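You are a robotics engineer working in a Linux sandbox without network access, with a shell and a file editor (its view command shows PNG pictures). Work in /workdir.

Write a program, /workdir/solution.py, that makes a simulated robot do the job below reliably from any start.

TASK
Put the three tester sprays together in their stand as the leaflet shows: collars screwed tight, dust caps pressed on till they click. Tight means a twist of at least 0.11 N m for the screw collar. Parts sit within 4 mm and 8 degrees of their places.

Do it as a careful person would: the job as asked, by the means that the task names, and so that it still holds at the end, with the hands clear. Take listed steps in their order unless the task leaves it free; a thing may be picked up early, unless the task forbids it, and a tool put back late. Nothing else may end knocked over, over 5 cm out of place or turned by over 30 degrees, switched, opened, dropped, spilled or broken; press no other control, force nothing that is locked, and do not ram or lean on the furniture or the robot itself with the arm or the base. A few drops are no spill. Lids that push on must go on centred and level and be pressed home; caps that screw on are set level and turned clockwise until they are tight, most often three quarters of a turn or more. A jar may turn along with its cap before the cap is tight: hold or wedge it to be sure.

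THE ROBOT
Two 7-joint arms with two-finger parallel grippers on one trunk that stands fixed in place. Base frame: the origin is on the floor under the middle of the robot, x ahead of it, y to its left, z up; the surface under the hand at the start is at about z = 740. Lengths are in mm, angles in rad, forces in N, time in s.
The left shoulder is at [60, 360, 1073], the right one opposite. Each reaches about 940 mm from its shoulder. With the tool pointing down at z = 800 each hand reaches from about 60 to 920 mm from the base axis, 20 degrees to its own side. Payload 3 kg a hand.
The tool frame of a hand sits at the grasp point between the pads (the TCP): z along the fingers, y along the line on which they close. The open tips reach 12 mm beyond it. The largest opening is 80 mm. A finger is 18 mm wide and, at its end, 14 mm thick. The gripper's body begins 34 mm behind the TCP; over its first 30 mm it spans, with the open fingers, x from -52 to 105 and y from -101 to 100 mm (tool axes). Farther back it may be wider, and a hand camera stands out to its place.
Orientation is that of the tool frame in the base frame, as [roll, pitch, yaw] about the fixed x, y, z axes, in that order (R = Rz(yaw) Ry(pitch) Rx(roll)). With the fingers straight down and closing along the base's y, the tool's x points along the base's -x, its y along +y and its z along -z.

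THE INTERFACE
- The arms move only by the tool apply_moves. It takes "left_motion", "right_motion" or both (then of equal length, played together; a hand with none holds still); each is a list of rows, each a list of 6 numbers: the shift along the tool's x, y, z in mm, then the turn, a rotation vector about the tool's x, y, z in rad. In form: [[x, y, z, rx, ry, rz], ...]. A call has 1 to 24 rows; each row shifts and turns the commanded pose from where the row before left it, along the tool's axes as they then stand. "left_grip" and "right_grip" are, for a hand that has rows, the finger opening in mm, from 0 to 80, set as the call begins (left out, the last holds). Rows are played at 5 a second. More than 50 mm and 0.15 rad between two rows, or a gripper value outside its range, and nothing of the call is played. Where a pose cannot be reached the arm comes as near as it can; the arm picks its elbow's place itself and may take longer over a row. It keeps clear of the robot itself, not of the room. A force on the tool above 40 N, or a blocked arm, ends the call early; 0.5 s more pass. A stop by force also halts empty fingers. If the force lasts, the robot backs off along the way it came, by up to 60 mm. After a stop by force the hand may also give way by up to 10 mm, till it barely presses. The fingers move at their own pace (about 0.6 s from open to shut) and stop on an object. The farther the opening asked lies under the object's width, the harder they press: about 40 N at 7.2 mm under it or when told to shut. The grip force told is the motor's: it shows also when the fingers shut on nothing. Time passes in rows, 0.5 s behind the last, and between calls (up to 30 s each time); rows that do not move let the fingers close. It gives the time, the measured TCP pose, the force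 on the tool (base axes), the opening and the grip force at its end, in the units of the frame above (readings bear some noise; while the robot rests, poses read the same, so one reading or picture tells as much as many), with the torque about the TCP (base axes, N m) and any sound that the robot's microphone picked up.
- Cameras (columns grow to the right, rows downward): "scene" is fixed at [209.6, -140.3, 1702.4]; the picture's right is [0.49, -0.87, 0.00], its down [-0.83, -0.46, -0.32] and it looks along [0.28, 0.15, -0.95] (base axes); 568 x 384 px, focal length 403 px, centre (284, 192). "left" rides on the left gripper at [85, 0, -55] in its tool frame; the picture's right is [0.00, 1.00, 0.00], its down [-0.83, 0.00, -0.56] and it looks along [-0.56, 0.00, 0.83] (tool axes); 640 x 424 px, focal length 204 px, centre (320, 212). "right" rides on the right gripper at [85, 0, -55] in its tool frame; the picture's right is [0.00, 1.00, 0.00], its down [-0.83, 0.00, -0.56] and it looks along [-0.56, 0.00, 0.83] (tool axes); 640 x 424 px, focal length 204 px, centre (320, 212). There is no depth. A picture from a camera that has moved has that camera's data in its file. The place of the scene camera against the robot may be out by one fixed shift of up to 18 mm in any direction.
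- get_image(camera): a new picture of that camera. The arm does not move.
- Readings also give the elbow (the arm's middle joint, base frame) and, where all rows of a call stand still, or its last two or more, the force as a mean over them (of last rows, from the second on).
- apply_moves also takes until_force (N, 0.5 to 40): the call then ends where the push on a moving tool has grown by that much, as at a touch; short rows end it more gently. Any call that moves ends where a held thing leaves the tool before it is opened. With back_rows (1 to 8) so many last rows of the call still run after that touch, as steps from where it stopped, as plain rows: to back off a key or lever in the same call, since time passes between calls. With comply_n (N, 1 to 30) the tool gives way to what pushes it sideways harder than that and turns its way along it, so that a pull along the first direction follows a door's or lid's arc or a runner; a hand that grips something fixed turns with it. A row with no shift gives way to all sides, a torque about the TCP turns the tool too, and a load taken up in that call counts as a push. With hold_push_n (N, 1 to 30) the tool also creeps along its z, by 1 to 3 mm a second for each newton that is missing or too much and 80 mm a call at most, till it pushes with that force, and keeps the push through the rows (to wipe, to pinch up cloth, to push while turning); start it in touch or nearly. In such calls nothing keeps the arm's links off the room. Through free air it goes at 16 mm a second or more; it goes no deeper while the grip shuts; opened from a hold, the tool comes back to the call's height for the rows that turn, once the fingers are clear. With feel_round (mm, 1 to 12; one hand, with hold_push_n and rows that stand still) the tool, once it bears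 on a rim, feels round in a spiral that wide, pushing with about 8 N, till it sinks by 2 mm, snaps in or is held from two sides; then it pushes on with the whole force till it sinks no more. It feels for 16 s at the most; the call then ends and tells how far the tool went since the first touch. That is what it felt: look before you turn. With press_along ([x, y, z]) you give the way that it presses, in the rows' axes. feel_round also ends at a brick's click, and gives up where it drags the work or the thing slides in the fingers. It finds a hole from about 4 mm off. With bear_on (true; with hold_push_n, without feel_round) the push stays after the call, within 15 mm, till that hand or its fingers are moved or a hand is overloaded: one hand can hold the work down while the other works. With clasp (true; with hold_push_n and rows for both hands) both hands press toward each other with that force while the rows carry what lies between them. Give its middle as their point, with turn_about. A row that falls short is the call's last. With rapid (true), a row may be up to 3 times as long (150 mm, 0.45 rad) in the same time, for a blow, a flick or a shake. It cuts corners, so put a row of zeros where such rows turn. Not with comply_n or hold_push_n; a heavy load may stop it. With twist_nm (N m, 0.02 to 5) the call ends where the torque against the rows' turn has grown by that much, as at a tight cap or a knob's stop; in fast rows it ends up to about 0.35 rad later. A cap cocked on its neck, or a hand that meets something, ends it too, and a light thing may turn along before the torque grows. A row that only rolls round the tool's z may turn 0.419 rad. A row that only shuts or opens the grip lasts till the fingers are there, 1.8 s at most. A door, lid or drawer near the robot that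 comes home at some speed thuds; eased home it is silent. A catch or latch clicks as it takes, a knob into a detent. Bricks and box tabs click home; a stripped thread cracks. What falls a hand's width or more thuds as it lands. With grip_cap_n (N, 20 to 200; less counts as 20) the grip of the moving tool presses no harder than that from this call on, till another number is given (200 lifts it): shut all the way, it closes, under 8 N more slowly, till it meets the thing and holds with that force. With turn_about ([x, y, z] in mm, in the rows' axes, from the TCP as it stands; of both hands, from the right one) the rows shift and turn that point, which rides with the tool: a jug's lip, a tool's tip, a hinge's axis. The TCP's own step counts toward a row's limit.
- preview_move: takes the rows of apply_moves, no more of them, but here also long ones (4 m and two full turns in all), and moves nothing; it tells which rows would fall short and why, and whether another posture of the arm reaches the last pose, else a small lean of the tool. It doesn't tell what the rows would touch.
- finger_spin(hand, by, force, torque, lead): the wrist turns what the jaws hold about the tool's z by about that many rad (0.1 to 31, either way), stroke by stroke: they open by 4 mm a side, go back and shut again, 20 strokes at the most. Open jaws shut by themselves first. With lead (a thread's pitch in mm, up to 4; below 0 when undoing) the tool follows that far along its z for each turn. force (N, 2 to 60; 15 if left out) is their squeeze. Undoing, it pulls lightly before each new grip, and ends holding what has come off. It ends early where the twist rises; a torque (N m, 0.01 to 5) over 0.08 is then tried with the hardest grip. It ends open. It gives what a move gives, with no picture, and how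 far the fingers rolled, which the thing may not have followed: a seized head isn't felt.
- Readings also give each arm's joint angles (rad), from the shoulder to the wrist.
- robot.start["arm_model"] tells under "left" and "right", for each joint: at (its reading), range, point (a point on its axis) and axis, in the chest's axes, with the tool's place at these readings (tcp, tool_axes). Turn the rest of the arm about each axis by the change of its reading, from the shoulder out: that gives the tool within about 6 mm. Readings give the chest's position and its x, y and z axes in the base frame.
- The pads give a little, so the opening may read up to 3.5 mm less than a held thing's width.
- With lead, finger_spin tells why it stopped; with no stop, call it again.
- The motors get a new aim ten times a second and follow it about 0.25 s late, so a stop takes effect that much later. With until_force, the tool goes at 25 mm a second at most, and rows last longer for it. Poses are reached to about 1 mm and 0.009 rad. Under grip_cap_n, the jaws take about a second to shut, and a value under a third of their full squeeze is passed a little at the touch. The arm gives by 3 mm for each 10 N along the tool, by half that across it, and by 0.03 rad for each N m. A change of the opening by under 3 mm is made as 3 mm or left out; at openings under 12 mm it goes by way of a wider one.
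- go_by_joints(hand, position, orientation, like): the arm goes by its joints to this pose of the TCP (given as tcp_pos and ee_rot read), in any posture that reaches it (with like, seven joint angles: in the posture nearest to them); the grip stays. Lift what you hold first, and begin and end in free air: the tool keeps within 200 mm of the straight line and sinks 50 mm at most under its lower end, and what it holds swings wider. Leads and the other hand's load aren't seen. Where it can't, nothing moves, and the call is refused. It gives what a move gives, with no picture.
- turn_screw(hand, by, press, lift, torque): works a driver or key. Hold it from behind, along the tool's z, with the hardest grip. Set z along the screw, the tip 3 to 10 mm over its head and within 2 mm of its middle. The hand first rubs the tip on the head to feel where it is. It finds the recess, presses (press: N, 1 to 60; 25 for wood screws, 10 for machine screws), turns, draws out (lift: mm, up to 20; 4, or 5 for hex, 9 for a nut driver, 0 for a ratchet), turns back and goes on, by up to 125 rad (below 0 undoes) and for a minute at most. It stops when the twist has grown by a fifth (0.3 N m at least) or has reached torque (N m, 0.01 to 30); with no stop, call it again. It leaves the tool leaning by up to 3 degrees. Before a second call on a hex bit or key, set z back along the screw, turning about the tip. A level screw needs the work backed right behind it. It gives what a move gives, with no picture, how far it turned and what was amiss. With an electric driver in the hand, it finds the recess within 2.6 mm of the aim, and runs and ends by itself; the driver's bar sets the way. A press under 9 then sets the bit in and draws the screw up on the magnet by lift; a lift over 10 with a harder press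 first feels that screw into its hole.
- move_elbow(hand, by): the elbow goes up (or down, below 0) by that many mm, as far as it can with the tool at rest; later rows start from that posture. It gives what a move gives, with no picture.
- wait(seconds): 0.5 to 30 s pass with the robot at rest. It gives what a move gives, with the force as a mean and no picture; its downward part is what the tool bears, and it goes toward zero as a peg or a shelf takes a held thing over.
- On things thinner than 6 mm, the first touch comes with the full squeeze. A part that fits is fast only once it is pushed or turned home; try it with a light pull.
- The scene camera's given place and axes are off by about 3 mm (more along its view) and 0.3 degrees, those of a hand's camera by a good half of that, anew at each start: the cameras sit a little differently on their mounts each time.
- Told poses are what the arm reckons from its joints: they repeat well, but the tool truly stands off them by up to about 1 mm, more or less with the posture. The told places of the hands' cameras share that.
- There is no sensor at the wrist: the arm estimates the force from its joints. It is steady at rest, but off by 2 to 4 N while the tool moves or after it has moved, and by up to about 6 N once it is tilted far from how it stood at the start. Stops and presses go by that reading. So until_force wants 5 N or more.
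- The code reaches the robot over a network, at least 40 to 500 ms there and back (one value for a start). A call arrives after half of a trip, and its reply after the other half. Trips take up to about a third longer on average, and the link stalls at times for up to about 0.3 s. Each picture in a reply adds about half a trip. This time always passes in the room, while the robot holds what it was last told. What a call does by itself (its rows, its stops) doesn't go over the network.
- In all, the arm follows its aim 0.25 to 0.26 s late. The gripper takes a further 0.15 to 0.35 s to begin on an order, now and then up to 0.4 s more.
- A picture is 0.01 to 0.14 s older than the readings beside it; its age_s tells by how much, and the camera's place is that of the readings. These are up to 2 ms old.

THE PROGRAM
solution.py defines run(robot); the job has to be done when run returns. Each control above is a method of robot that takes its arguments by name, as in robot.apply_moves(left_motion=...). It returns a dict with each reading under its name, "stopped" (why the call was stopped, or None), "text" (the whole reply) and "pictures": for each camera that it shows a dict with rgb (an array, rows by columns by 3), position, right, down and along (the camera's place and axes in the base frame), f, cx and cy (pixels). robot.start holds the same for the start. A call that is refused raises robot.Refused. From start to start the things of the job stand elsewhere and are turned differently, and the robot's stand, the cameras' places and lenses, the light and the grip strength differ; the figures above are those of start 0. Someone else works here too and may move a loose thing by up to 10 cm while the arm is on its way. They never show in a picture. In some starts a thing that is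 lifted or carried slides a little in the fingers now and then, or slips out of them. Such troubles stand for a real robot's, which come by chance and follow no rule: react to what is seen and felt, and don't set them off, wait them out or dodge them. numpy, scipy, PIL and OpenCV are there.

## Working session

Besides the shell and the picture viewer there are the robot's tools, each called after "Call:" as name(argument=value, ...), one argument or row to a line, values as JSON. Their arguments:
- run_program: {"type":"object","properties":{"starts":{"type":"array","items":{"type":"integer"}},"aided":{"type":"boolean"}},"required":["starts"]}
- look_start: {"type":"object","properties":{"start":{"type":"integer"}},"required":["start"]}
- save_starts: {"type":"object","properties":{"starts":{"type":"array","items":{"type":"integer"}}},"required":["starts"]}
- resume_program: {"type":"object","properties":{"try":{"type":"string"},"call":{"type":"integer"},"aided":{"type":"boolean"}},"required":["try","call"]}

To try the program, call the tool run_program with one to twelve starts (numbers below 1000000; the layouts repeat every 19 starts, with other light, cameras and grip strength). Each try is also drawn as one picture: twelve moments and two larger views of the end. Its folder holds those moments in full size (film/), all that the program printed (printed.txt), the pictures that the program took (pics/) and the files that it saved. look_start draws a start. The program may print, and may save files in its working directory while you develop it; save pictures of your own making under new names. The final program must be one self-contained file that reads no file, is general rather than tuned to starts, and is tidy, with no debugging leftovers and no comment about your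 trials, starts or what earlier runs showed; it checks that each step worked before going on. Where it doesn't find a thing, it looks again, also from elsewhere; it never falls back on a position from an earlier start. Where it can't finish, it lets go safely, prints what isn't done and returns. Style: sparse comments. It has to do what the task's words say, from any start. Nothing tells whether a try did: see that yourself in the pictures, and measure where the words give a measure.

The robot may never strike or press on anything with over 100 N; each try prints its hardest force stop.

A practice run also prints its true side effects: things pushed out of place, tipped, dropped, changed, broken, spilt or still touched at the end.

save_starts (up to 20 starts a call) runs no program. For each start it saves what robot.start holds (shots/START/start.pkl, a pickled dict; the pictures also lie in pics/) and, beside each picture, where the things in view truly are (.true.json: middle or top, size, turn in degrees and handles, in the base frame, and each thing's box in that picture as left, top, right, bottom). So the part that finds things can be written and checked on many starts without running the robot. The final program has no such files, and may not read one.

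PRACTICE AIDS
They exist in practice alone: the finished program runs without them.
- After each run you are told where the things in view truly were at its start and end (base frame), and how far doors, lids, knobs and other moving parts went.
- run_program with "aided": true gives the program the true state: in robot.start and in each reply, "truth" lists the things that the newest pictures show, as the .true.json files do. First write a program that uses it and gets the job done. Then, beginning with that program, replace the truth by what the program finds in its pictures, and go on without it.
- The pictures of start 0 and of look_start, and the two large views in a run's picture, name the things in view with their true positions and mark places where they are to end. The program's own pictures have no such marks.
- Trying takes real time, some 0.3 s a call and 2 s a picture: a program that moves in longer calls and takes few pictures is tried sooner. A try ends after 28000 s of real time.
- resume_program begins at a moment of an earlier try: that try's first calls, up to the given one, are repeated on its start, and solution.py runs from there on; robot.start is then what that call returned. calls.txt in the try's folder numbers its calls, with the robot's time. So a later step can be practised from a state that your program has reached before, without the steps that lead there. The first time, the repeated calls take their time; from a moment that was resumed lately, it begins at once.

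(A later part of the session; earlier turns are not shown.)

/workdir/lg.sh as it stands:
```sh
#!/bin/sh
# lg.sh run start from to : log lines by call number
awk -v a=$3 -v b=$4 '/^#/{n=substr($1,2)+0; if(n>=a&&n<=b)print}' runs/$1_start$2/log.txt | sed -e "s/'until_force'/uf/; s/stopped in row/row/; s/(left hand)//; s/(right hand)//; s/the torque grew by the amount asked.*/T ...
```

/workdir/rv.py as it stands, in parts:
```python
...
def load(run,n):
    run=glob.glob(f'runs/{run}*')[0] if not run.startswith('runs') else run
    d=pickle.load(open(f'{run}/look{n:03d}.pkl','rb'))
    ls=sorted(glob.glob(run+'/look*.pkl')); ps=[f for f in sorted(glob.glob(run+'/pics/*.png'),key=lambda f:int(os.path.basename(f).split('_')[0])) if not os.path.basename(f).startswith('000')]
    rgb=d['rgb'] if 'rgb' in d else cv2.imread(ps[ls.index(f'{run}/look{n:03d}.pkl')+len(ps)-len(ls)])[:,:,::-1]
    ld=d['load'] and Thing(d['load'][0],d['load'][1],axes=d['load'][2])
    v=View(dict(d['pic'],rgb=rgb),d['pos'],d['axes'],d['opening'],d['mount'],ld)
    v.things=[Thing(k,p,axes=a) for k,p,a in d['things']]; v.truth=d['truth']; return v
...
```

View /workdir/start0/pics/000_scene.png

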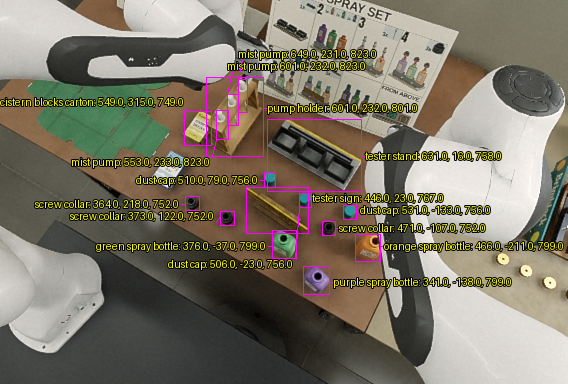

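```bash
cd /workdir && for s in 0 4 5 6 7 8 9 10 11 12 15 16; do echo "== $s"; grep -h "TROUBLE in" runs/020_start$s/log.txt | awk '{ $4=""; print }' | cut -c1-150 | uniq -f4 | head -12; tail -1 runs/020_start$s/log.txt; done
```

```text
== 0
#275 502s TROUBLE  sink the collar did not reach its place
#371 682s TROUBLE  pick the fingers missed the cap
#447 816s END real 2707
== 4
#271 522s TROUBLE  sink the collar did not reach its place
#395 760s TROUBLE  press the cap did not click
#446 866s END real 2936
== 5
#337 630s TROUBLE  place the right arm fell short
#363 677s TROUBLE  place the sign is not where it was
#381 713s END real 2346
== 6
#403 653s TROUBLE  sink the sign did not reach its place
#423 696s TROUBLE  sink the left arm was stopped: stopped in row 5 (left hand): the force on the tool passed its limit at 68 N (the readings are from 
#423 696s TROUBLE  place the left arm was stopped: stopped in row 5 (left hand): the force on the tool passed its limit at 68 N (the readings are from
#437 720s TROUBLE  place there is no room to set the sign down
#454 751s END real 2615
== 7
#337 679s TROUBLE  pick the sign is not where it was
#415 842s END real 2483
== 8
#17 40s TROUBLE  pick the purple seems to have moved
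#35 78s TROUBLE  pick the collar seems to have moved
#77 155s TROUBLE  place the right arm was stopped: stopped in row 1 (right hand): the held thing left the tool; the commanded pose is now the measured
#102 205s TROUBLE  place the right arm was stopped: stopped in row 7 (right hand): the held thing left the tool; the commanded pose is now the measure
#105 213s END real 529
== 9
#429 834s TROUBLE  pick the right arm was stopped: stopped in row 2 (right hand): the held thing left the tool; the commanded pose is now the measured
#449 876s TROUBLE  pick the sign is not where it was
#452 885s END real 2848
== 10
#42 89s TROUBLE  place the right arm was stopped: stopped in row 8 (right hand): the held thing left the tool; the commanded pose is now the measured 
#70 147s TROUBLE  survey not found: green
#129 277s END real 644
== 11
#325 656s END real 2128
== 12
#348 556s TROUBLE  sink the collar did not reach its place
#589 926s TROUBLE  place the sign is not where it was
#607 963s END real 3522
== 15
#350 604s TROUBLE  sink the cap did not reach its place
#391 677s TROUBLE  pick the sign is not where it was
#434 764s END real 2590
== 16
#366 583s TROUBLE  sink the cap did not reach its place
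#489 745s TROUBLE  sink the sign did not reach its place
#639 931s END real 3388
```

```bash
cd /workdir && cat pecks.py && python3 pecks.py 020 collar | cut -c1-220 | head -50
```

```text
import re,sys,glob,numpy as np,math
kind=sys.argv[2]
for f in sorted(glob.glob(f'runs/{sys.argv[1]}_start*/log.txt')):
    L=open(f).read().split('\n'); out=[]
    for i,l in enumerate(L):
        if 'PLACE '+kind in l and 'holder' not in l:
            P=[];loc=None;st=None;ih=None
            for m in L[i+1:]:
                if 'inhand' in m: ih=m
                if 'locate stand' in m: st=m
                elif 'locate' in m and not P: loc=m
                if "until_force': 6" in m: P.append(m)
                elif P and ('SCREW' in m or 'TROUBLE' in m or 'grip' in m): break
                elif not P and 'TROUBLE' in m: break
            if not P or not st: continue
            v=lambda s,k: np.array(re.search(k+r'\[(.*?)\]',s)[1].split(),float)
            yaw=float(re.search(r'yaw (\S+)',P[-1])[1])+math.pi; R=np.array([[math.cos(yaw),math.sin(yaw)],[-math.sin(yaw),math.cos(yaw)]])
            fm=lambda x:'%4.1f %4.1f'%tuple(R@x[:2])
            side=P[0].split()[2]; pos=[v(p,r'\} ') for p in P]
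            ihT=v(ih,'after TRUE')
            e=v(loc,'TRUE')-ihT if loc else np.zeros(3); d=v(loc,' d ') if loc else np.zeros(2)
            print(f.split('/')[1][9:].rjust(2),l.split()[0].ljust(5),side,'yaw%5.0f'%math.degrees((yaw+math.pi)%(2*math.pi)-math.pi),'n',len(P),'X' if 'TROUBLE' in m else ' ','err',fm(e),'| fit d',fm(d),'| won',fm(pos[-1]-pos[0]),'| z',' '.join('%.0f'%p[2] for p in pos[:3]))
 0 #127  l yaw  -33 n 1   err  0.1 -0.1 | fit d  0.3 -0.3 | won  0.0  0.0 | z 877
 0 #164  l yaw  -33 n 5   err  0.4  0.4 | fit d -0.4 -0.3 | won  1.0 -1.3 | z 881 882 882
 0 #223  l yaw  -33 n 14 X err  1.7  1.2 | fit d -1.3 -0.8 | won -1.4 -0.4 | z 902 884 884
 0 #289  l yaw  -33 n 6   err  1.8  0.1 | fit d -1.4 -1.0 | won  1.1 -1.0 | z 888 888 888
11 #124  l yaw  -39 n 1   err -0.1 -0.1 | fit d  0.2  0.2 | won  0.0  0.0 | z 877
11 #166  l yaw  -39 n 1   err  0.5  0.4 | fit d  0.0  0.0 | won  0.0  0.0 | z 876
11 #207  l yaw  -39 n 1   err -0.2 -0.0 | fit d  0.0  0.0 | won  0.0  0.0 | z 877
12 #140  r yaw   22 n 12   err  2.2  0.4 | fit d -0.9  0.0 | won  1.6  0.8 | z 882 883 883
12 #222  r yaw   22 n 8   err  2.6 -0.6 | fit d -2.5  0.2 | won  1.2 -0.4 | z 881 882 882
12 #294  r yaw   22 n 14 X err  3.0  0.1 | fit d -0.1  0.5 | won -1.9  1.2 | z 882 882 882
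12 #362  r yaw   22 n 14 X err  2.8 -0.3 | fit d  0.1  0.5 | won -2.0  1.2 | z 882 882 882
12 #434  r yaw   22 n 11   err  2.0 -0.3 | fit d  0.1  0.6 | won  0.7  0.4 | z 882 882 882
15 #127  l yaw  -39 n 1   err -0.7  0.1 | fit d  0.3 -0.5 | won  0.0  0.0 | z 876
15 #169  l yaw  -39 n 2   err -0.5  0.9 | fit d  0.2 -0.4 | won -0.5 -0.0 | z 882 876
15 #214  l yaw  -38 n 1   err -0.3  0.1 | fit d  0.0  0.0 | won  0.0  0.0 | z 877
16 #150  l yaw  -27 n 1   err  0.9  0.1 | fit d -0.2  0.4 | won  0.0  0.0 | z 876
16 #191  l yaw  -27 n 4   err  1.3  0.3 | fit d -0.5 -0.3 | won  1.2  0.6 | z 899 899 899
16 #245  l yaw  -27 n 1   err -0.6 -0.9 | fit d  0.0  0.0 | won  0.0  0.0 | z 877
 4 #119  l yaw  -45 n 5   err  1.8  0.8 | fit d  0.0 -0.1 | won  1.2  0.2 | z 898 898 898
 4 #176  r yaw   25 n 1   err  0.9  0.0 | fit d  0.0  0.1 | won  0.0  0.0 | z 877
 4 #218  r yaw   15 n 14 X err  2.4  0.3 | fit d -1.9  0.6 | won -0.4  0.4 | z 899 899 899
 4 #285  r yaw   15 n 7   err  3.0  0.2 | fit d -1.6  0.5 | won  2.2 -0.2 | z 882 882 882
 5 #119  l yaw  -34 n 1   err -0.3  0.4 | fit d  0.0  0.0 | won  0.0  0.0 | z 878
 5 #161  l yaw  -34 n 3   err  0.2 -0.2 | fit d  0.0  0.0 | won -0.9  0.3 | z 882 882 877
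 5 #211  l yaw  -44 n 4   err -0.1  0.4 | fit d  0.3  0.3 | won -0.8 -0.8 | z 898 898 881
 6 #132  l yaw  -28 n 1   err  0.2  0.2 | fit d -0.6 -0.2 | won  0.0  0.0 | z 877
 6 #177  l yaw  -29 n 1   err  1.3  0.3 | fit d -0.8 -0.3 | won  0.0  0.0 | z 878
 6 #220  l yaw  -28 n 6   err -1.2 -0.2 | fit d -0.1  0.2 | won -0.4 -0.5 | z 881 881 881
 7 #158  l yaw  -28 n 1   err -0.2  0.4 | fit d -0.8 -0.3 | won  0.0  0.0 | z 877
 7 #200  l yaw  -27 n 1   err  0.8 -0.0 | fit d -0.4 -0.3 | won  0.0  0.0 | z 878
 7 #241  l yaw  -27 n 2   err  0.4  0.7 | fit d  0.5  0.1 | won -0.4  0.1 | z 881 877
 9 #123  l yaw  -32 n 1   err  1.7 -0.1 | fit d -0.9 -0.7 | won  0.0  0.0 | z 877
 9 #172  l yaw  -32 n 1   err  0.7  0.7 | fit d -0.4 -0.6 | won  0.0  0.0 | z 876
 9 #296  r yaw   28 n 4   err  1.7 -1.4 | fit d -0.5  0.1 | won  0.1 -0.6 | z 898 881 881
```

```bash
cd /workdir && grep -l "feel_round" runs/*/* 2>/dev/null | head; grep -h -i "feel" runs/*/printed.txt runs/*/log.txt 2>/dev/null | cut -c1-420 | head -20; ls runs | head -60 | tr '\n' ' '
```

```text
runs/018_start0/solution.py
feel 352.0 [617.1 -59.8 881.8] [-2.8, 0.9, 9.1] ['the left tool went since the first touch: [2.5, 0.3, 0.2]']
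feel 390.6 [615.3 -62.8 876.9] [1.4, 2.0, 8.4] ['the left tool went since the first touch: [1.9, -1.6, -4.6]']
002_start1 003_start0 004_start0 005_start0 006_start0 007_start0 008_start0 009_start0 010_start0 011_start0 012_start0 013_start0 013_start1 013_start2 013_start3 013_start4 013_start5 013_start6 013_start7 013_start8 013_start9 014_start10 014_start11 014_start12 014_start13 014_start14 014_start15 014_start16 014_start17 014_start18 015_start7 016_start7 017_start0 018_start0 019_start0 019_start1 019_start2 019_start3 020_start0 020_start10 020_start11 020_start12 020_start15 020_start16 020_start4 020_start5 020_start6 020_start7 020_start8 020_start9 
```

```bash
cd /workdir && ./lg.sh 020 4 218 300 200 | head -70
```

```text
#218 448s PLACE collar real 1533
#220 452s   inhand collar n 97 sh 0.94 dfoot [-0.5 -0.0 0.8] dpitch 0.0 before TRUE[-0.4 -0.2 0.6] dy after TRUE[-0.9 -0.4 1.5] dyaw -25.5
#220 452s   locate stand 1 True n 749 sh 0.81 d [-0.1 0.2] -0.1 at [681.2 -91.2 740.0] TRUE[0.8 0.2 0.0] dyaw 0.1
#220 452s   locate orange 1 True n 52 sh 0.71 d [-2.0 0.0] 0.0 at [670.9 -169.5 750.0] TRUE[2.1 0.5 0.0] dyaw -0.1
#222 454s   inhand collar n 98 sh 0.95 dfoot [-0.1 -0.0 0.0] dpitch 0.0 before TRUE[0.1 -0.2 1.2] dya after TRUE[0.0 -0.3 1.3] dyaw -25.5
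#222 454s   locate stand 2 True n 1520 sh 0.81 d [-0.1 -0.2] 0.0 at [681.1 -91.4 740.0] TRUE[0.9 0.4 0.0] dyaw 0.1
#222 454s   locate orange 2 True n 110 sh 0.71 d [-2.0 0.1] 1.1 at [670.8 -169.6 750.0] TRUE[2.2 0.6 0.0] dyaw -1.2
#222 454s SINK  real 1557
#225 460s     r 14 {uf: 6} [670.4 -170.2 898.9] yaw -2.876 F [0.8 1.1 0.3] Mz 0.09 op 30.80 row 7 : TOUCH
#229 466s     r 10 {uf: 6} [671.0 -168.7 898.9] yaw -2.885 F [0.4 1.8 2.0] Mz 0.10 op 30.80 row 3 : TOUCH
#232 469s     r 10 {uf: 6} [669.6 -169.2 899.0] yaw -2.885 F [-0.9 -0.6 0.8] Mz 0.05 op 30.80 row 3 : TOUCH
#236 474s     r 10 {uf: 6} [672.0 -169.3 898.7] yaw -2.876 F [0.0 0.2 0.9] Mz 0.15 op 30.80 row 3 : TOUCH
#240 479s     r 10 {uf: 6} [668.8 -170.7 899.1] yaw -2.885 F [0.1 0.1 -0.1] Mz 0.10 op 30.80 row 3 : TOUCH
#244 485s     r 10 {uf: 6} [672.5 -170.3 881.9] yaw -2.876 F [-0.4 1.7 0.5] Mz 0.09 op 30.80 row 9 : TOUCH
#248 491s     r 5 {uf: 6} [671.0 -169.7 881.8] yaw -2.885 F [0.8 1.2 0.3] Mz 0.14 op 30.80 row 4 : TOUCH
#250 494s     r 5 {uf: 6} [670.8 -169.8 881.9] yaw -2.885 F [0.4 1.0 -0.7] Mz 0.15 op 30.80 row 4 : TOUCH
#252 496s     r 5 {uf: 6} [670.2 -170.1 881.9] yaw -2.885 F [0.4 1.2 -0.8] Mz 0.11 op 30.80 row 3 : TOUCH
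#256 502s     r 5 {uf: 6} [670.1 -170.0 881.9] yaw -2.877 F [-0.4 0.4 -0.3] Mz 0.18 op 30.80 row 4 : TOUCH
#259 506s     r 5 {uf: 6} [669.4 -169.8 882.0] yaw -2.885 F [-1.0 1.0 1.2] Mz -0.01 op 30.80 row 4 : TOUCH
#262 510s     r 6 {uf: 6} [669.6 -168.5 881.9] yaw -2.885 F [1.7 0.8 0.7] Mz 0.07 op 30.80 row 5 : TOUCH
#266 515s     r 5 {uf: 6} [671.2 -168.3 882.1] yaw -2.876 F [-1.0 0.5 0.8] Mz 0.10 op 30.80 row 4 : TOUCH
#270 520s     r 6 {uf: 6} [669.9 -169.9 881.7] yaw -2.885 F [0.1 0.3 2.0] Mz 0.11 op 30.80 row 5 : TOUCH
#271 522s TROUBLE in sink the collar did not reach its place
#271 522s TROUBLE in place the collar did not reach its place
#271 522s WITHDRAW  real 1825
#272 524s SURVEY  real 1835
#280 541s     l 12 {'grip': 80.0} [399.6 170.4 1045.1] yaw -3.137 F [-1.4 0.4 -0.2] Mz -0.04 op 79.80 
#282 544s     l 8 {'grip': 80.0} [660.3 170.6 1044.9] yaw -3.137 F [-0.5 0.4 -1.5] Mz -0.01 op 79.80 
#284 548s     l 10 {'grip': 80.0} [560.1 0.4 1045.3] yaw 2.096 F [0.5 1.0 -0.4] Mz -0.15 op 79.80 
#285 548s   locate pump holder 6 True n 605 sh 0.50 d [0.1 0.8] -0.4 at [677.2 187.1 740.0] TRUE[-0.2 -0.1 0.0] dyaw 0.3
#285 548s   locate stand 6 True n 2672 sh 0.70 d [0.4 0.2] -0.0 at [681.4 -91.2 740.0] TRUE[0.6 0.2 0.0] dyaw 0.1
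#285 548s   locate sign 6 True n 555 sh 0.82 d [0.1 0.1] 0.0 at [535.4 -34.1 750.0] TRUE[0.6 0.1 0.0] dyaw 0.2
#285 548s   locate cap 6 True n 117 sh 0.80 d [0.2 -0.1] 0.0 at [446.5 -124.3 740.0] TRUE[0.5 0.3 0.0] dyaw -42.0
#285 548s   locate cap 6 True n 156 sh 0.71 d [0.3 -0.7] 0.0 at [637.7 -257.9 740.0] TRUE[0.3 0.9 0.0] dyaw -23.0
#285 548s   locate cap 6 True n 181 sh 0.80 d [0.1 -0.4] 0.0 at [581.0 -256.8 740.0] TRUE[1.0 0.8 0.0] dyaw 33.0
#285 548s PLACE collar real 1914
#288 558s   inhand collar n 98 sh 0.94 dfoot [0.7 -0.0 0.0] dpitch -0.0 before TRUE[-1.3 -0.2 0.7] dy after TRUE[-0.6 -0.0 0.7] dyaw -45.7 tilt 1
#288 558s   locate stand 1 True n 737 sh 0.81 d [-0.3 -0.2] -0.0 at [681.2 -91.5 740.0] TRUE[0.8 0.5 0.0] dyaw 0.1
#288 558s   locate orange 1 True n 53 sh 0.72 d [-1.8 -0.0] 0.1 at [671.1 -169.8 750.0] TRUE[1.9 0.8 0.0] dyaw -0.1
#290 560s   inhand collar n 98 sh 0.94 dfoot [0.1 -0.0 -0.1] dpitch -0.0 before TRUE[-1.0 -0.3 1.3] dy after TRUE[-0.9 -0.3 1.2] dyaw -45.7 tilt 1
#290 560s   locate stand 2 True n 1513 sh 0.80 d [-0.1 -0.1] 0.0 at [681.1 -91.5 740.0] TRUE[0.9 0.5 0.0] dyaw 0.1
#290 560s   locate orange 2 True n 108 sh 0.70 d [-1.7 0.1] 0.8 at [671.1 -169.7 750.0] TRUE[1.9 0.7 0.0] dyaw -0.9
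#290 560s SINK  real 1950
#293 568s     r 14 {uf: 6} [671.2 -169.0 881.9] yaw -2.882 F [-0.4 0.6 0.7] Mz 0.16 op 30.80 row 13 : TOUCH
#297 573s     r 6 {uf: 6} [671.5 -170.8 882.1] yaw -2.882 F [-0.2 0.1 0.4] Mz 0.16 op 30.80 row 5 : TOUCH
```

```bash
cd /workdir && ./lg.sh 020 8 55 105 190 | grep -v "locate \(cap\|collar\|stand\|sign\|pump\)" | head -60; echo; ./lg.sh 020 10 14 45 190 | grep -v "locate" | head -30;  echo; ./lg.sh 020 9 420 431 190
```

```text
#58 124s     r 7 {uf: 8} [803.3 -290.3 762.4] yaw 1.744 F [-2.1 1.8 2.7] Mz 0.10 op 49.00 
#59 126s     r 1 {'grip': 0.0} [803.4 -290.5 762.4] yaw 1.745 F [-1.7 1.3 5.1] Mz 0.02 op 27.30 
#60 127s PLACE cap real 309
#62 132s   inhand cap n 100 sh 0.83 dfoot [-2.0 -0.0 -0.8] dpitch -0.1 before TRUE[2.8 0.5 0.2] dyaw after TRUE[0.7 0.1 0.1] dyaw 11.0
#62 132s   presence cap [466.7 -128.6 740.0] 120 0.37
#64 135s   inhand cap n 80 sh 0.67 dfoot [0.8 -0.0 -0.2] dpitch -0.1 before TRUE[0.5 -0.2 0.5] dya after TRUE[1.1 -0.1 0.1] dyaw 11.0
#64 135s SINK  real 337
#66 138s     r 7 {uf: 6} [479.7 15.0 762.4] yaw -2.969 F [-2.4 0.9 1.3] Mz 0.18 op 27.30 row 7 : TOUCH
#67 140s     r 1 {'grip': 36.0} [478.9 14.7 762.3] yaw -2.969 F [-2.0 -0.1 1.5] Mz 0.03 op 36.20 
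#69 142s PICK green right cost 1 at [ 730. -263.  740.] yaw -52 pitch 0 to [675. -87. 750.] seat real 352
#70 146s     r 13 {'grip': 72.0} [729.8 -263.6 924.6] yaw 2.235 F [-1.2 1.0 0.8] Mz -0.03 op 72.20 
#71 146s   locate green 1 True n 154 sh 0.87 d [-2.6 2.2] 2.0 at [727.0 -261.2 740.0] TRUE[0.0 -1.8 0.0] dyaw -0.2
#73 148s   locate green 2 True n 314 sh 0.82 d [0.1 -0.2] -0.5 at [727.1 -261.4 740.0] TRUE[-0.1 -1.6 0.0] dyaw 0.3
#74 151s     r 10 {uf: 8} [726.8 -261.5 828.6] yaw 2.269 F [-2.9 2.3 3.6] Mz 0.13 op 72.20 
#75 153s     r 1 {'grip': 0.0} [726.9 -261.6 828.9] yaw 2.269 F [-2.3 2.7 3.2] Mz 0.08 op 49.60 
#76 154s PLACE green real 384
#77 155s     r 11 {} [727.2 -261.0 862.1] yaw 2.276 F [-1.4 1.4 0.1] Mz -0.11 op 23.50 row 1 : the held thing left the tool; the commanded pose is now the measured one
#77 155s TROUBLE in place the right arm was stopped: row 1 : the held thing left the tool; the commanded pose is now the measured one
#77 155s WITHDRAW  real 386
#78 157s     r 1 {'grip': 35.5} [727.2 -261.1 861.7] yaw 2.276 F [-0.5 1.7 0.1] Mz -0.09 op 35.40 
#79 160s SURVEY  real 395
#80 162s     r 10 {'grip': 80.0} [399.6 -170.5 1045.1] yaw -3.142 F [-1.3 0.2 1.2] Mz -0.04 op 80.00 
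#82 165s     r 8 {'grip': 80.0} [660.0 -170.0 1044.8] yaw 3.142 F [-1.7 2.0 2.1] Mz -0.02 op 80.00 
#84 169s     r 10 {'grip': 80.0} [559.4 0.2 1044.7] yaw -2.091 F [-1.9 -1.2 1.5] Mz -0.04 op 80.00 
#87 176s     l 12 {'grip': 80.0} [399.7 169.4 1044.2] yaw -3.134 F [2.4 -1.6 -0.6] Mz -0.12 op 80.00 
#89 179s     l 8 {'grip': 80.0} [659.8 170.2 1043.9] yaw -3.138 F [1.8 -1.0 1.2] Mz -0.14 op 80.00 
#91 182s     l 10 {'grip': 80.0} [560.2 -0.2 1043.5] yaw 2.093 F [0.3 -2.1 0.4] Mz -0.15 op 80.00 
#92 182s   locate purple 6 True n 399 sh 0.71 d [-0.1 0.0] 1.2 at [649.8 -250.1 740.0] TRUE[-1.8 0.1 0.0] dyaw 4.8
#92 182s   locate green 6 True n 543 sh 0.85 d [8.1 3.1] -0.0 at [735.2 -258.4 740.0] TRUE[-2.2 0.4 0.0] dyaw 0.4
#92 182s   locate orange 6 True n 258 sh 0.66 d [-0.1 0.0] -0.5 at [496.0 -273.0 740.0] TRUE[-2.0 1.0 0.0] dyaw -4.1
#92 182s PICK green right cost 3 at [ 735. -258.  740.] yaw -50 pitch 0 to [675. -87. 750.] seat real 455
#94 193s     r 15 {'grip': 72.0} [734.6 -257.8 924.4] yaw 2.262 F [-4.0 0.7 0.5] Mz -0.02 op 71.90 
#95 193s   locate green 1 True n 150 sh 0.84 d [-2.6 1.9] 0.5 at [732.6 -256.5 740.0] TRUE[0.4 -1.5 0.0] dyaw -0.2
#97 195s   locate green 2 True n 309 sh 0.80 d [0.1 -0.1] -0.3 at [732.6 -256.6 740.0] TRUE[0.4 -1.4 0.0] dyaw 0.2
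#99 199s     r 10 {uf: 8} [732.9 -256.7 828.2] yaw 2.271 F [-1.5 0.9 2.4] Mz 0.04 op 71.90 
#100 201s     r 1 {'grip': 0.0} [733.1 -257.1 828.3] yaw 2.271 F [-1.6 1.0 2.0] Mz 0.03 op 49.60 
#101 202s PLACE green real 504
#102 205s     r 11 {} [692.7 -138.9 903.8] yaw 2.875 F [-2.1 -1.0 2.5] Mz -0.01 op 0.00 row 7 : the held thing left the tool; the commanded pose is now the measured one
#102 205s TROUBLE in place the right arm was stopped: row 7 : the held thing left the tool; the commanded pose is now the measured one
#102 205s WITHDRAW  real 511
#103 206s     r 1 {'grip': 12.0} [692.8 -139.0 903.9] yaw 2.873 F [-2.2 -1.2 2.3] Mz -0.01 op 11.90 
#105 213s END real 529

#14 28s PICK purple right cost 4 at [727. -29. 740.] yaw -2 pitch 0 to [618.  47. 750.] seat real 75
#16 43s     r 18 {'grip': 58.0} [726.7 -29.3 923.2] yaw 3.096 F [-0.8 -0.8 -0.2] Mz -0.02 op 58.00 
#20 49s     r 10 {uf: 8} [726.8 -29.3 828.4] yaw 3.105 F [-1.8 0.4 2.0] Mz 0.03 op 58.00 
#21 51s     r 1 {'grip': 0.0} [726.8 -29.4 828.6] yaw 3.105 F [-2.0 0.5 2.2] Mz 0.06 op 35.50 
#22 52s PLACE purple real 117
#24 56s   inhand purple n 103 sh 0.80 dfoot [-0.3 0.0 -0.4] dpitch 0.6 before TRUE[1.1 -0.7 -0.5] dy after TRUE[1.1 -1.0 -0.9] dyaw 0.6
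#26 59s   inhand purple n 91 sh 0.70 dfoot [0.1 0.0 0.6] dpitch 0.5 before TRUE[0.3 -1.4 -0.7] dy after TRUE[0.3 -1.4 -0.1] dyaw 0.1
#26 59s SINK  real 150
#29 66s     r 13 {uf: 6} [617.4 46.5 838.8] yaw -1.590 F [-0.5 -0.1 0.3] Mz -0.13 op 35.50 row 12 : TOUCH
#30 68s     r 1 {'grip': 45.0} [617.4 46.5 838.8] yaw -1.590 F [-0.6 0.0 0.3] Mz -0.14 op 45.60 
#32 70s PICK green right cost 3 at [ 709. -152.  740.] yaw 100 pitch 0 to [616. -29. 750.] seat real 188
#33 74s     r 7 {'grip': 58.0} [708.8 -151.7 923.5] yaw -1.396 F [-0.3 -0.4 -0.4] Mz -0.02 op 57.50 
#39 83s     r 10 {uf: 8} [709.5 -151.2 828.5] yaw -1.447 F [-0.3 1.0 2.4] Mz 0.00 op 57.50 
#40 85s     r 1 {'grip': 0.0} [709.5 -151.3 828.6] yaw -1.445 F [-0.3 0.8 2.4] Mz 0.00 op 35.70 
#41 87s PLACE green real 222
#42 89s     r 8 {} [614.7 -29.0 919.7] yaw -1.590 F [-0.8 -0.1 0.3] Mz -0.01 op 6.50 row 8 : the held thing left the tool; the commanded pose is now the measured one
#42 89s TROUBLE in place the right arm was stopped: row 8 : the held thing left the tool; the commanded pose is now the measured one
#42 89s WITHDRAW  real 229
#43 91s     r 1 {'grip': 18.5} [614.7 -29.0 919.7] yaw -1.590 F [-0.8 -1.5 0.3] Mz 0.01 op 18.10 
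#44 93s SURVEY  real 234
#45 97s     r 14 {'grip': 80.0} [399.4 -170.2 1045.1] yaw -3.141 F [-1.1 1.0 -0.5] Mz 0.09 op 80.00 

#420 824s     r 24 {'grip': 18.0} [548.0 -129.2 891.9] yaw 1.274 F [-2.3 1.5 1.4] Mz -0.20 op 18.00 
#421 825s     r 3 {'grip': 18.0} [547.7 -129.4 849.1] yaw 1.267 F [-0.3 1.4 0.9] Mz -0.14 op 18.00 
#422 825s   locate sign 1 True n 120 sh 1.00 d [2.5 1.3] -0.1 at [577.8 -43.7 750.0] TRUE[-1.8 -1.3 0.0] dyaw -0.1
#424 827s   locate sign 2 True n 209 sh 1.00 d [0.0 -0.0] -0.0 at [577.9 -43.7 750.0] TRUE[-1.9 -1.3 0.0] dyaw -0.0
#427 832s     r 4 {uf: 8} [549.6 -128.3 787.3] yaw 1.269 F [-1.0 2.6 1.0] Mz -0.20 op 18.00 
#428 833s     r 1 {'grip': 0.0} [549.6 -128.3 787.4] yaw 1.267 F [-1.3 2.7 1.3] Mz -0.22 op 3.60 
#429 834s     r 2 {} [549.5 -128.6 816.8] yaw 1.262 F [-0.4 3.1 1.3] Mz -0.33 op 0.00 row 2 : the held thing left the tool; the commanded pose is now the measured one
#429 834s TROUBLE in pick the right arm was stopped: row 2 : the held thing left the tool; the commanded pose is now the measured one
#429 834s WITHDRAW  real 2760
#430 836s     r 1 {'grip': 12.0} [549.6 -128.7 816.7] yaw 1.262 F [-0.7 3.1 1.3] Mz -0.36 op 11.90 
#431 839s SURVEY  real 2768
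```

```bash
cd /workdir && for s in 0 4 5 6 7 11 12 15 16; do echo "== $s"; awk '/PICK sign|PUSH_SIGN/{p=1} p' runs/020_start$s/log.txt | grep -v "locate \(cap\|collar\|pump\|purple\|green\|orange\)" | grep "PICK\|PUSH\|locate sign\|inhand\|until_force\|TROUBLE in [pw]" | sed -e "s/'until_force'/uf/; s/stopped in row/row/; s/(left hand)//; s/(right hand)//; s/ tilt 0$//" | cut -c1-165 | head -14; done
```

```text
== 0
#426 776s PICK sign right cost 13 at [445.  23. 750.] yaw -96 pitch -72 to [658.  15. 750.] seat real 2606
#429 784s   locate sign 1 True n 119 sh 0.99 d [-0.1 0.8] 0.0 at [444.9 24.1 750.0] TRUE[1.1 -1.1 0.0] dyaw -0.1
#431 786s   locate sign 2 True n 238 sh 0.99 d [0.0 -0.1] 0.0 at [444.9 24.0 750.0] TRUE[1.1 -1.0 0.0] dyaw -0.1
#432 788s     r 4 {uf: 8} [436.4 -64.3 786.6] yaw 1.484 F [-1.8 1.1 1.4] Mz 0.10 op 18.00 
#436 795s   inhand sign n 90 sh 0.90 dfoot [0.0 -0.0 -0.7] dpitch 0.0 before TRUE[0.1 -0.4 0.5] dya after TRUE[0.2 0.2 0.2] dyaw 0.1
#438 798s   inhand sign n 99 sh 0.97 dfoot [0.2 0.0 -1.2] dpitch 0.0 before TRUE[0.9 -0.1 0.0] dya after TRUE[1.0 1.0 -0.5] dyaw 0.1
#441 804s     r 8 {uf: 6} [652.9 -72.6 786.9] yaw 1.541 F [1.6 -1.8 2.0] Mz 0.48 op 3.20 row 7 : TOUCH
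#444 807s   locate sign 1 True n 116 sh 0.98 d [-2.2 -0.7] -0.7 at [655.9 13.6 750.0] TRUE[1.1 0.4 0.0] dyaw -0.1
== 4
== 5
#319 594s PUSH_SIGN  real 2022
#322 603s   locate sign 1 True n 78 sh 0.85 d [0.4 0.3] -0.1 at [441.5 37.5 750.0] TRUE[0.5 0.5 0.0] dyaw 0.3
#323 608s     r 16 {uf: 8} [465.2 42.2 765.0] yaw -2.941 F [-1.9 0.4 1.1] Mz -0.11 op 60.00 
#324 609s     r 5 {uf: 10} [451.1 40.3 764.9] yaw -2.836 F [-0.5 -0.7 0.2] Mz -0.16 op 60.00 
#327 612s   locate sign 1 True n 87 sh 0.95 d [0.1 -2.1] 0.1 at [433.3 35.5 750.0] TRUE[0.7 0.5 0.0] dyaw 0.2
#327 612s PICK sign right cost 15 at [433.  36. 750.] yaw 108 pitch -72 to [526. -12. 750.] seat real 2059
#329 618s   locate sign 1 True n 118 sh 0.98 d [1.4 -2.6] 0.1 at [434.7 32.9 750.0] TRUE[-0.7 3.1 0.0] dyaw 0.1
#331 620s   locate sign 2 True n 208 sh 0.99 d [-0.3 0.2] -0.0 at [434.4 33.1 750.0] TRUE[-0.4 2.9 0.0] dyaw 0.2
#333 623s     r 4 {uf: 8} [406.6 118.9 787.1] yaw -1.264 F [0.8 0.6 -5.0] Mz -0.12 op 18.60 
#337 630s TROUBLE in place the right arm fell short
#338 632s TROUBLE in withdraw the right arm fell short
#355 667s   inhand sign n 0 sh 0.00 dfoot [0.0 0.0 -0.0] dpitch -0.0 before TRUE[-0.7 -12.0 -29.4] after TRUE[-0.7 -12.0 -29.4] dyaw 0.5 tilt 19
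#357 669s   inhand sign n 10 sh 0.14 dfoot [75.6 -0.0 -27.5] dpitch 48.8 before TRUE[-2.1 -6.1 -15.5]  after TRUE[-2.1 -6.1 -15.5] dyaw 1.3 tilt 9
#360 675s     r 8 {uf: 6} [536.6 -99.8 788.1] yaw 1.674 F [-3.5 -0.4 2.9] Mz -0.23 op 3.40 row 6 : TOUCH
== 6
#337 580s PICK sign left cost 14 at [481. 107. 750.] yaw -89 pitch -72 to [574. 124. 750.] seat real 2008
#339 585s   locate sign 1 True n 120 sh 1.00 d [-0.4 0.6] 0.1 at [480.9 107.3 750.0] TRUE[0.1 -0.3 0.0] dyaw 0.0
#341 587s   locate sign 2 True n 205 sh 0.97 d [-0.1 -0.2] 0.0 at [480.8 107.1 750.0] TRUE[0.2 -0.1 0.0] dyaw 0.0
#342 588s     l 4 {uf: 8} [481.6 18.5 786.8] yaw 1.587 F [1.5 3.8 2.4] Mz 0.12 op 18.00 
#346 592s   inhand sign n 100 sh 0.94 dfoot [6.5 0.0 -2.7] dpitch 0.4 before TRUE[-0.5 -0.4 -0.6] d after TRUE[-0.5 0.2 -7.7] dyaw 0.3 tilt 1
#348 594s   inhand sign n 98 sh 0.92 dfoot [0.9 -0.0 -0.9] dpitch 0.6 before TRUE[-0.1 0.3 -7.9] dy after TRUE[-0.1 0.9 -9.1] dyaw 0.3 tilt 1
#351 599s     l 8 {uf: 6} [577.1 35.9 792.7] yaw 1.608 F [1.3 2.2 1.2] Mz 0.11 op 3.60 row 3 : TOUCH
#354 602s     l 8 {uf: 6} [576.3 37.9 787.0] yaw 1.604 F [2.1 3.1 4.3] Mz 0.35 op 3.60 row 5 : TOUCH
#358 606s     l 7 {uf: 6} [576.5 35.8 787.0] yaw 1.602 F [0.8 1.6 1.4] Mz 0.05 op 3.60 row 3 : TOUCH
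#362 610s     l 7 {uf: 6} [577.8 37.2 788.3] yaw 1.592 F [-1.2 0.4 2.6] Mz 0.36 op 3.60 row 3 : TOUCH
#366 614s     l 7 {uf: 6} [575.5 36.7 787.5] yaw 1.592 F [3.7 1.2 1.3] Mz 0.16 op 3.60 row 4 : TOUCH
#370 619s     l 7 {uf: 6} [577.6 34.6 787.4] yaw 1.583 F [1.9 2.2 1.8] Mz 0.26 op 3.60 row 3 : TOUCH
#374 623s     l 7 {uf: 6} [577.8 39.4 788.3] yaw 1.560 F [-1.1 1.6 2.5] Mz 0.36 op 3.60 row 3 : TOUCH
#378 627s     l 7 {uf: 6} [576.0 39.7 787.1] yaw 1.600 F [1.6 2.5 2.0] Mz 0.01 op 3.60 row 3 : TOUCH
== 7
#332 667s PICK sign right cost 15 at [556. 112. 750.] yaw -95 pitch -72 to [641. 114. 750.] seat real 2118
#335 676s   locate sign 1 True n 120 sh 1.00 d [-1.2 2.9] -0.2 at [554.6 114.5 750.0] TRUE[0.4 -3.5 0.0] dyaw 0.5
#337 679s   locate sign 2 False n 211 sh 0.88 d [0.0 0.0] 0.0 at [554.6 114.5 750.0] TRUE[0.4 -3.5 0.0] dyaw 0.5
#337 679s TROUBLE in pick the sign is not where it was
#352 709s   locate sign 6 True n 622 sh 0.89 d [1.0 -3.1] 0.2 at [555.6 111.4 750.0] TRUE[-0.6 -0.4 0.0] dyaw 0.3
#352 709s PICK sign right cost 15 at [556. 111. 750.] yaw -95 pitch -72 to [641. 115. 750.] seat real 2208
#355 720s   locate sign 1 True n 119 sh 0.99 d [-1.0 3.0] -0.2 at [554.6 114.4 750.0] TRUE[0.4 -3.4 0.0] dyaw 0.5
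#357 722s   locate sign 2 False n 208 sh 0.87 d [0.0 0.0] 0.0 at [554.6 114.4 750.0] TRUE[0.4 -3.4 0.0] dyaw 0.5
#357 722s TROUBLE in pick the sign is not where it was
#372 753s   locate sign 6 True n 627 sh 0.90 d [1.1 -2.9] 0.2 at [555.7 111.6 750.0] TRUE[-0.7 -0.6 0.0] dyaw 0.3
#372 753s PICK sign right cost 15 at [556. 112. 750.] yaw -95 pitch -72 to [641. 115. 750.] seat real 2282
#375 764s   locate sign 1 True n 115 sh 0.96 d [-1.0 2.7] -0.2 at [554.6 114.2 750.0] TRUE[0.4 -3.2 0.0] dyaw 0.5
#377 766s   locate sign 2 False n 212 sh 0.88 d [0.0 0.0] 0.0 at [554.6 114.2 750.0] TRUE[0.4 -3.2 0.0] dyaw 0.5
#377 766s TROUBLE in pick the sign is not where it was
== 11
#298 601s PUSH_SIGN  real 1994
#301 611s   locate sign 1 True n 91 sh 0.99 d [-0.3 0.3] 0.0 at [678.5 67.4 750.0] TRUE[-0.5 0.6 0.0] dyaw 0.5
#302 616s     r 16 {uf: 8} [698.1 71.7 766.6] yaw -2.937 F [-0.4 1.6 1.4] Mz 0.15 op 59.70 
#303 617s     r 5 {uf: 10} [686.7 67.0 766.6] yaw -3.044 F [2.4 0.9 1.4] Mz 0.09 op 59.70 
#306 620s   locate sign 1 True n 90 sh 0.98 d [-0.2 1.9] 0.1 at [670.7 66.2 750.0] TRUE[-0.7 -0.2 0.0] dyaw 0.3
#306 620s PICK sign right cost 14 at [671.  66. 750.] yaw -84 pitch -72 to [817.  66. 750.] seat real 2033
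#308 626s   locate sign 1 True n 89 sh 0.99 d [-1.3 1.0] -0.2 at [669.4 67.2 750.0] TRUE[0.6 -1.2 0.0] dyaw 0.5
#310 628s   locate sign 2 True n 237 sh 0.99 d [0.2 -0.2] 0.0 at [669.7 67.0 750.0] TRUE[0.3 -1.0 0.0] dyaw 0.5
#311 630s     r 4 {uf: 8} [678.6 -21.3 787.0] yaw 1.660 F [2.2 2.0 0.7] Mz 0.42 op 18.30 
#315 637s   inhand sign n 101 sh 1.00 dfoot [-0.0 -0.0 -0.2] dpitch -0.0 before TRUE[0.2 -1.1 0.8] dya after TRUE[0.2 -0.8 0.7] dyaw -0.0
#317 639s   inhand sign n 101 sh 1.00 dfoot [0.1 -0.0 -0.1] dpitch -0.0 before TRUE[-0.3 -1.1 0.8] dy after TRUE[-0.3 -1.1 0.7] dyaw -0.0
#319 644s     r 8 {uf: 6} [803.4 -20.3 787.1] yaw 1.422 F [2.5 1.9 1.7] Mz 0.44 op 3.10 row 8 : TOUCH
#322 647s   locate sign 1 True n 115 sh 0.96 d [-2.9 -2.5] -0.8 at [814.2 64.7 750.0] TRUE[0.8 1.3 0.0] dyaw 0.6
== 12
#570 898s PICK sign right cost 15 at [488. -30. 750.] yaw -98 pitch -72 to [ 582. -124.  750.] seat real 3362
#573 905s   locate sign 1 True n 89 sh 0.99 d [0.7 -0.0] -0.1 at [488.8 -29.6 750.0] TRUE[0.2 -1.4 0.0] dyaw 0.2
#575 907s   locate sign 2 True n 174 sh 0.97 d [0.1 0.0] 0.0 at [488.9 -29.5 750.0] TRUE[0.1 -1.5 0.0] dyaw 0.2
#577 910s     r 4 {uf: 8} [477.4 -117.6 787.1] yaw 1.413 F [-1.3 3.2 -2.3] Mz -0.30 op 18.00 
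#581 915s   inhand sign n 81 sh 0.78 dfoot [0.4 0.0 -0.9] dpitch 0.2 before TRUE[-0.1 -1.8 -0.2] d after TRUE[0.0 -1.0 -0.8] dyaw 0.3 tilt 1
#583 918s   inhand sign n 102 sh 0.99 dfoot [0.2 0.0 -0.2] dpitch 0.1 before TRUE[-0.5 -1.7 -1.3] d after TRUE[-0.4 -1.5 -1.6] dyaw 0.3
#586 923s     r 8 {uf: 6} [570.0 -210.7 787.4] yaw 1.424 F [-1.4 0.8 -0.3] Mz -0.09 op 3.30 row 7 : TOUCH
#589 926s   locate sign 1 False n 106 sh 0.88 d [0.0 0.0] 0.0 at [582.9 -123.6 750.0] TRUE[0.1 -0.4 0.0] dyaw 0.4
#589 926s TROUBLE in place the sign is not where it was
#604 954s   locate sign 6 True n 498 sh 0.72 d [0.8 0.9] 0.7 at [583.7 -122.8 750.0] TRUE[-0.7 -1.2 0.0] dyaw -0.3
== 15
#380 656s PUSH_SIGN  real 2347
#382 659s   locate sign 1 True n 79 sh 0.86 d [0.7 0.3] -0.0 at [466.7 -13.7 750.0] TRUE[-0.7 -0.3 0.0] dyaw -0.3
#383 664s     r 16 {uf: 8} [489.0 -11.8 764.9] yaw -3.065 F [-1.2 -2.5 1.9] Mz 0.12 op 59.80 
#384 666s     r 9 {uf: 10} [463.4 -15.8 764.7] yaw 3.114 F [-0.8 -3.2 0.4] Mz 0.11 op 59.80 
#387 669s   locate sign 1 True n 79 sh 0.86 d [-0.9 3.1] 0.0 at [445.8 -13.9 750.0] TRUE[-0.8 -0.1 0.0] dyaw -0.4
#387 669s PICK sign right cost 15 at [446. -14. 750.] yaw -92 pitch -72 to [529. -47. 750.] seat real 2373
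#389 675s   locate sign 1 True n 120 sh 1.00 d [-1.4 2.2] -0.0 at [444.4 -11.7 750.0] TRUE[0.6 -2.3 0.0] dyaw -0.3
#391 677s   locate sign 2 False n 205 sh 0.85 d [0.0 0.0] 0.0 at [444.4 -11.7 750.0] TRUE[0.6 -2.3 0.0] dyaw -0.3
#391 677s TROUBLE in pick the sign is not where it was
#406 704s   locate sign 6 True n 449 sh 0.95 d [0.5 -2.4] 0.0 at [444.9 -14.1 750.0] TRUE[0.1 0.1 0.0] dyaw -0.4
#406 704s PICK sign right cost 16 at [445. -14. 750.] yaw -92 pitch -72 to [529. -47. 750.] seat real 2457
#409 714s   locate sign 1 True n 120 sh 1.00 d [-0.4 2.3] -0.1 at [444.5 -11.8 750.0] TRUE[0.5 -2.2 0.0] dyaw -0.3
#411 716s   locate sign 2 False n 206 sh 0.86 d [0.0 0.0] 0.0 at [444.5 -11.8 750.0] TRUE[0.5 -2.2 0.0] dyaw -0.3
#411 716s TROUBLE in pick the sign is not where it was
== 16
#416 661s PUSH_SIGN  real 2278
#418 665s   locate sign 1 True n 92 sh 1.00 d [-0.6 -0.4] -0.1 at [577.0 129.0 750.0] TRUE[-0.0 0.0 0.0] dyaw 0.1
#419 669s     r 16 {uf: 8} [598.1 140.0 764.4] yaw -2.688 F [0.0 0.0 2.0] Mz -0.13 op 60.10 
#420 672s     r 11 {uf: 10} [571.9 124.0 764.7] yaw -2.897 F [1.5 0.6 -0.5] Mz -0.15 op 60.10 
#423 675s   locate sign 1 True n 77 sh 0.84 d [-2.3 6.1] 0.0 at [554.4 121.1 750.0] TRUE[0.6 -0.1 0.0] dyaw 0.1
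#423 675s PICK sign right cost 16 at [554. 121. 750.] yaw -76 pitch -72 to [671. 100. 750.] seat real 2305
#425 680s   locate sign 1 True n 90 sh 1.00 d [0.0 1.5] 0.1 at [554.4 122.6 750.0] TRUE[0.6 -1.6 0.0] dyaw -0.0
#427 682s   locate sign 2 True n 210 sh 1.00 d [0.2 0.1] -0.0 at [554.6 122.7 750.0] TRUE[0.4 -1.7 0.0] dyaw -0.0
#430 685s     r 4 {uf: 8} [576.2 36.0 787.7] yaw 1.807 F [1.5 -1.2 5.3] Mz 0.17 op 17.70 
#434 690s   inhand sign n 99 sh 0.95 dfoot [5.1 -0.0 -3.4] dpitch 0.3 before TRUE[-0.5 -2.9 -1.3] d after TRUE[-0.6 -1.3 -7.2] dyaw 0.1
#436 692s   inhand sign n 93 sh 0.89 dfoot [1.9 -0.0 -0.1] dpitch 1.1 before TRUE[-0.8 -1.4 -7.3] d after TRUE[-0.8 -1.9 -9.1] dyaw 0.1
#439 696s     r 8 {uf: 6} [676.3 13.2 787.2] yaw 1.612 F [2.4 -0.1 5.5] Mz -0.01 op 3.10 row 5 : TOUCH
#443 700s     r 7 {uf: 6} [676.4 13.2 787.5] yaw 1.632 F [1.3 -1.3 5.4] Mz 0.20 op 3.10 row 4 : TOUCH
#447 704s     r 7 {uf: 6} [676.8 13.0 788.3] yaw 1.607 F [1.4 -0.1 5.1] Mz 0.23 op 3.10 row 3 : TOUCH
```

```bash
cd /workdir && python3 - <<'E'
import pickle,glob
d=pickle.load(open(sorted(glob.glob('shots/*/start.pkl'))[0],'rb'))
m=d['arm_model']['right']
for k in m: print(k,m[k])
E
./lg.sh 020 5 330 340 420
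```

```text
at [0.17523, -0.19024, 0.08919, 2.26247, 0.01955, 1.06936, 0.25395]
range [[-2.86234, 2.86234], [-1.72788, 1.72788], [-2.86234, 2.86234], [0.10472, 3.03687], [-2.86234, 2.86234], [-0.57596, 3.12414], [-3.64774, 2.07694]]
point [[60.0, -360.0, 0.0], [60.0, -360.0, 0.0], [1.2, -370.4, 310.3], [79.3, -349.1, 325.8], [443.2, -253.2, 213.3], [443.2, -253.2, 213.3], [528.3, -231.1, 106.3]]
axis [[0.0, 0.0, 1.0], [-0.1743, 0.9847, 0.0], [-0.1862, -0.033, 0.982], [-0.2598, 0.9655, -0.0169], [0.8485, 0.2199, -0.4813], [-0.2507, 0.9681, 0.0003], [-0.0008, 0.0001, -1.0]]
slides [False, False, False, False, False, False, False]
tcp [528.2, -231.1, 6.3]
tool_axes [[-1.0, 0.0005, 0.0008], [0.0005, 1.0, 0.0001], [-0.0008, 0.0001, -1.0]]
#331 620s   locate sign 2 True n 208 sh 0.99 d [-0.3 0.2] -0.0 at [434.4 33.1 750.0] TRUE[-0.4 2.9 0.0] dyaw 0.2
#333 623s     r 4 {uf: 8} [406.6 118.9 787.1] yaw -1.264 F [0.8 0.6 -5.0] Mz -0.12 op 18.60 
#334 625s     r 1 {'grip': 0.0} [406.5 118.8 786.6] yaw -1.262 F [0.9 0.4 -5.1] Mz -0.13 op 3.40 
#335 626s PLACE sign real 2091
#337 630s TROUBLE in place the right arm fell short
#337 630s WITHDRAW  real 2106
#338 632s TROUBLE in withdraw the right arm fell short
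#338 632s WITHDRAW  real 2113
#339 633s SURVEY  real 2118
```

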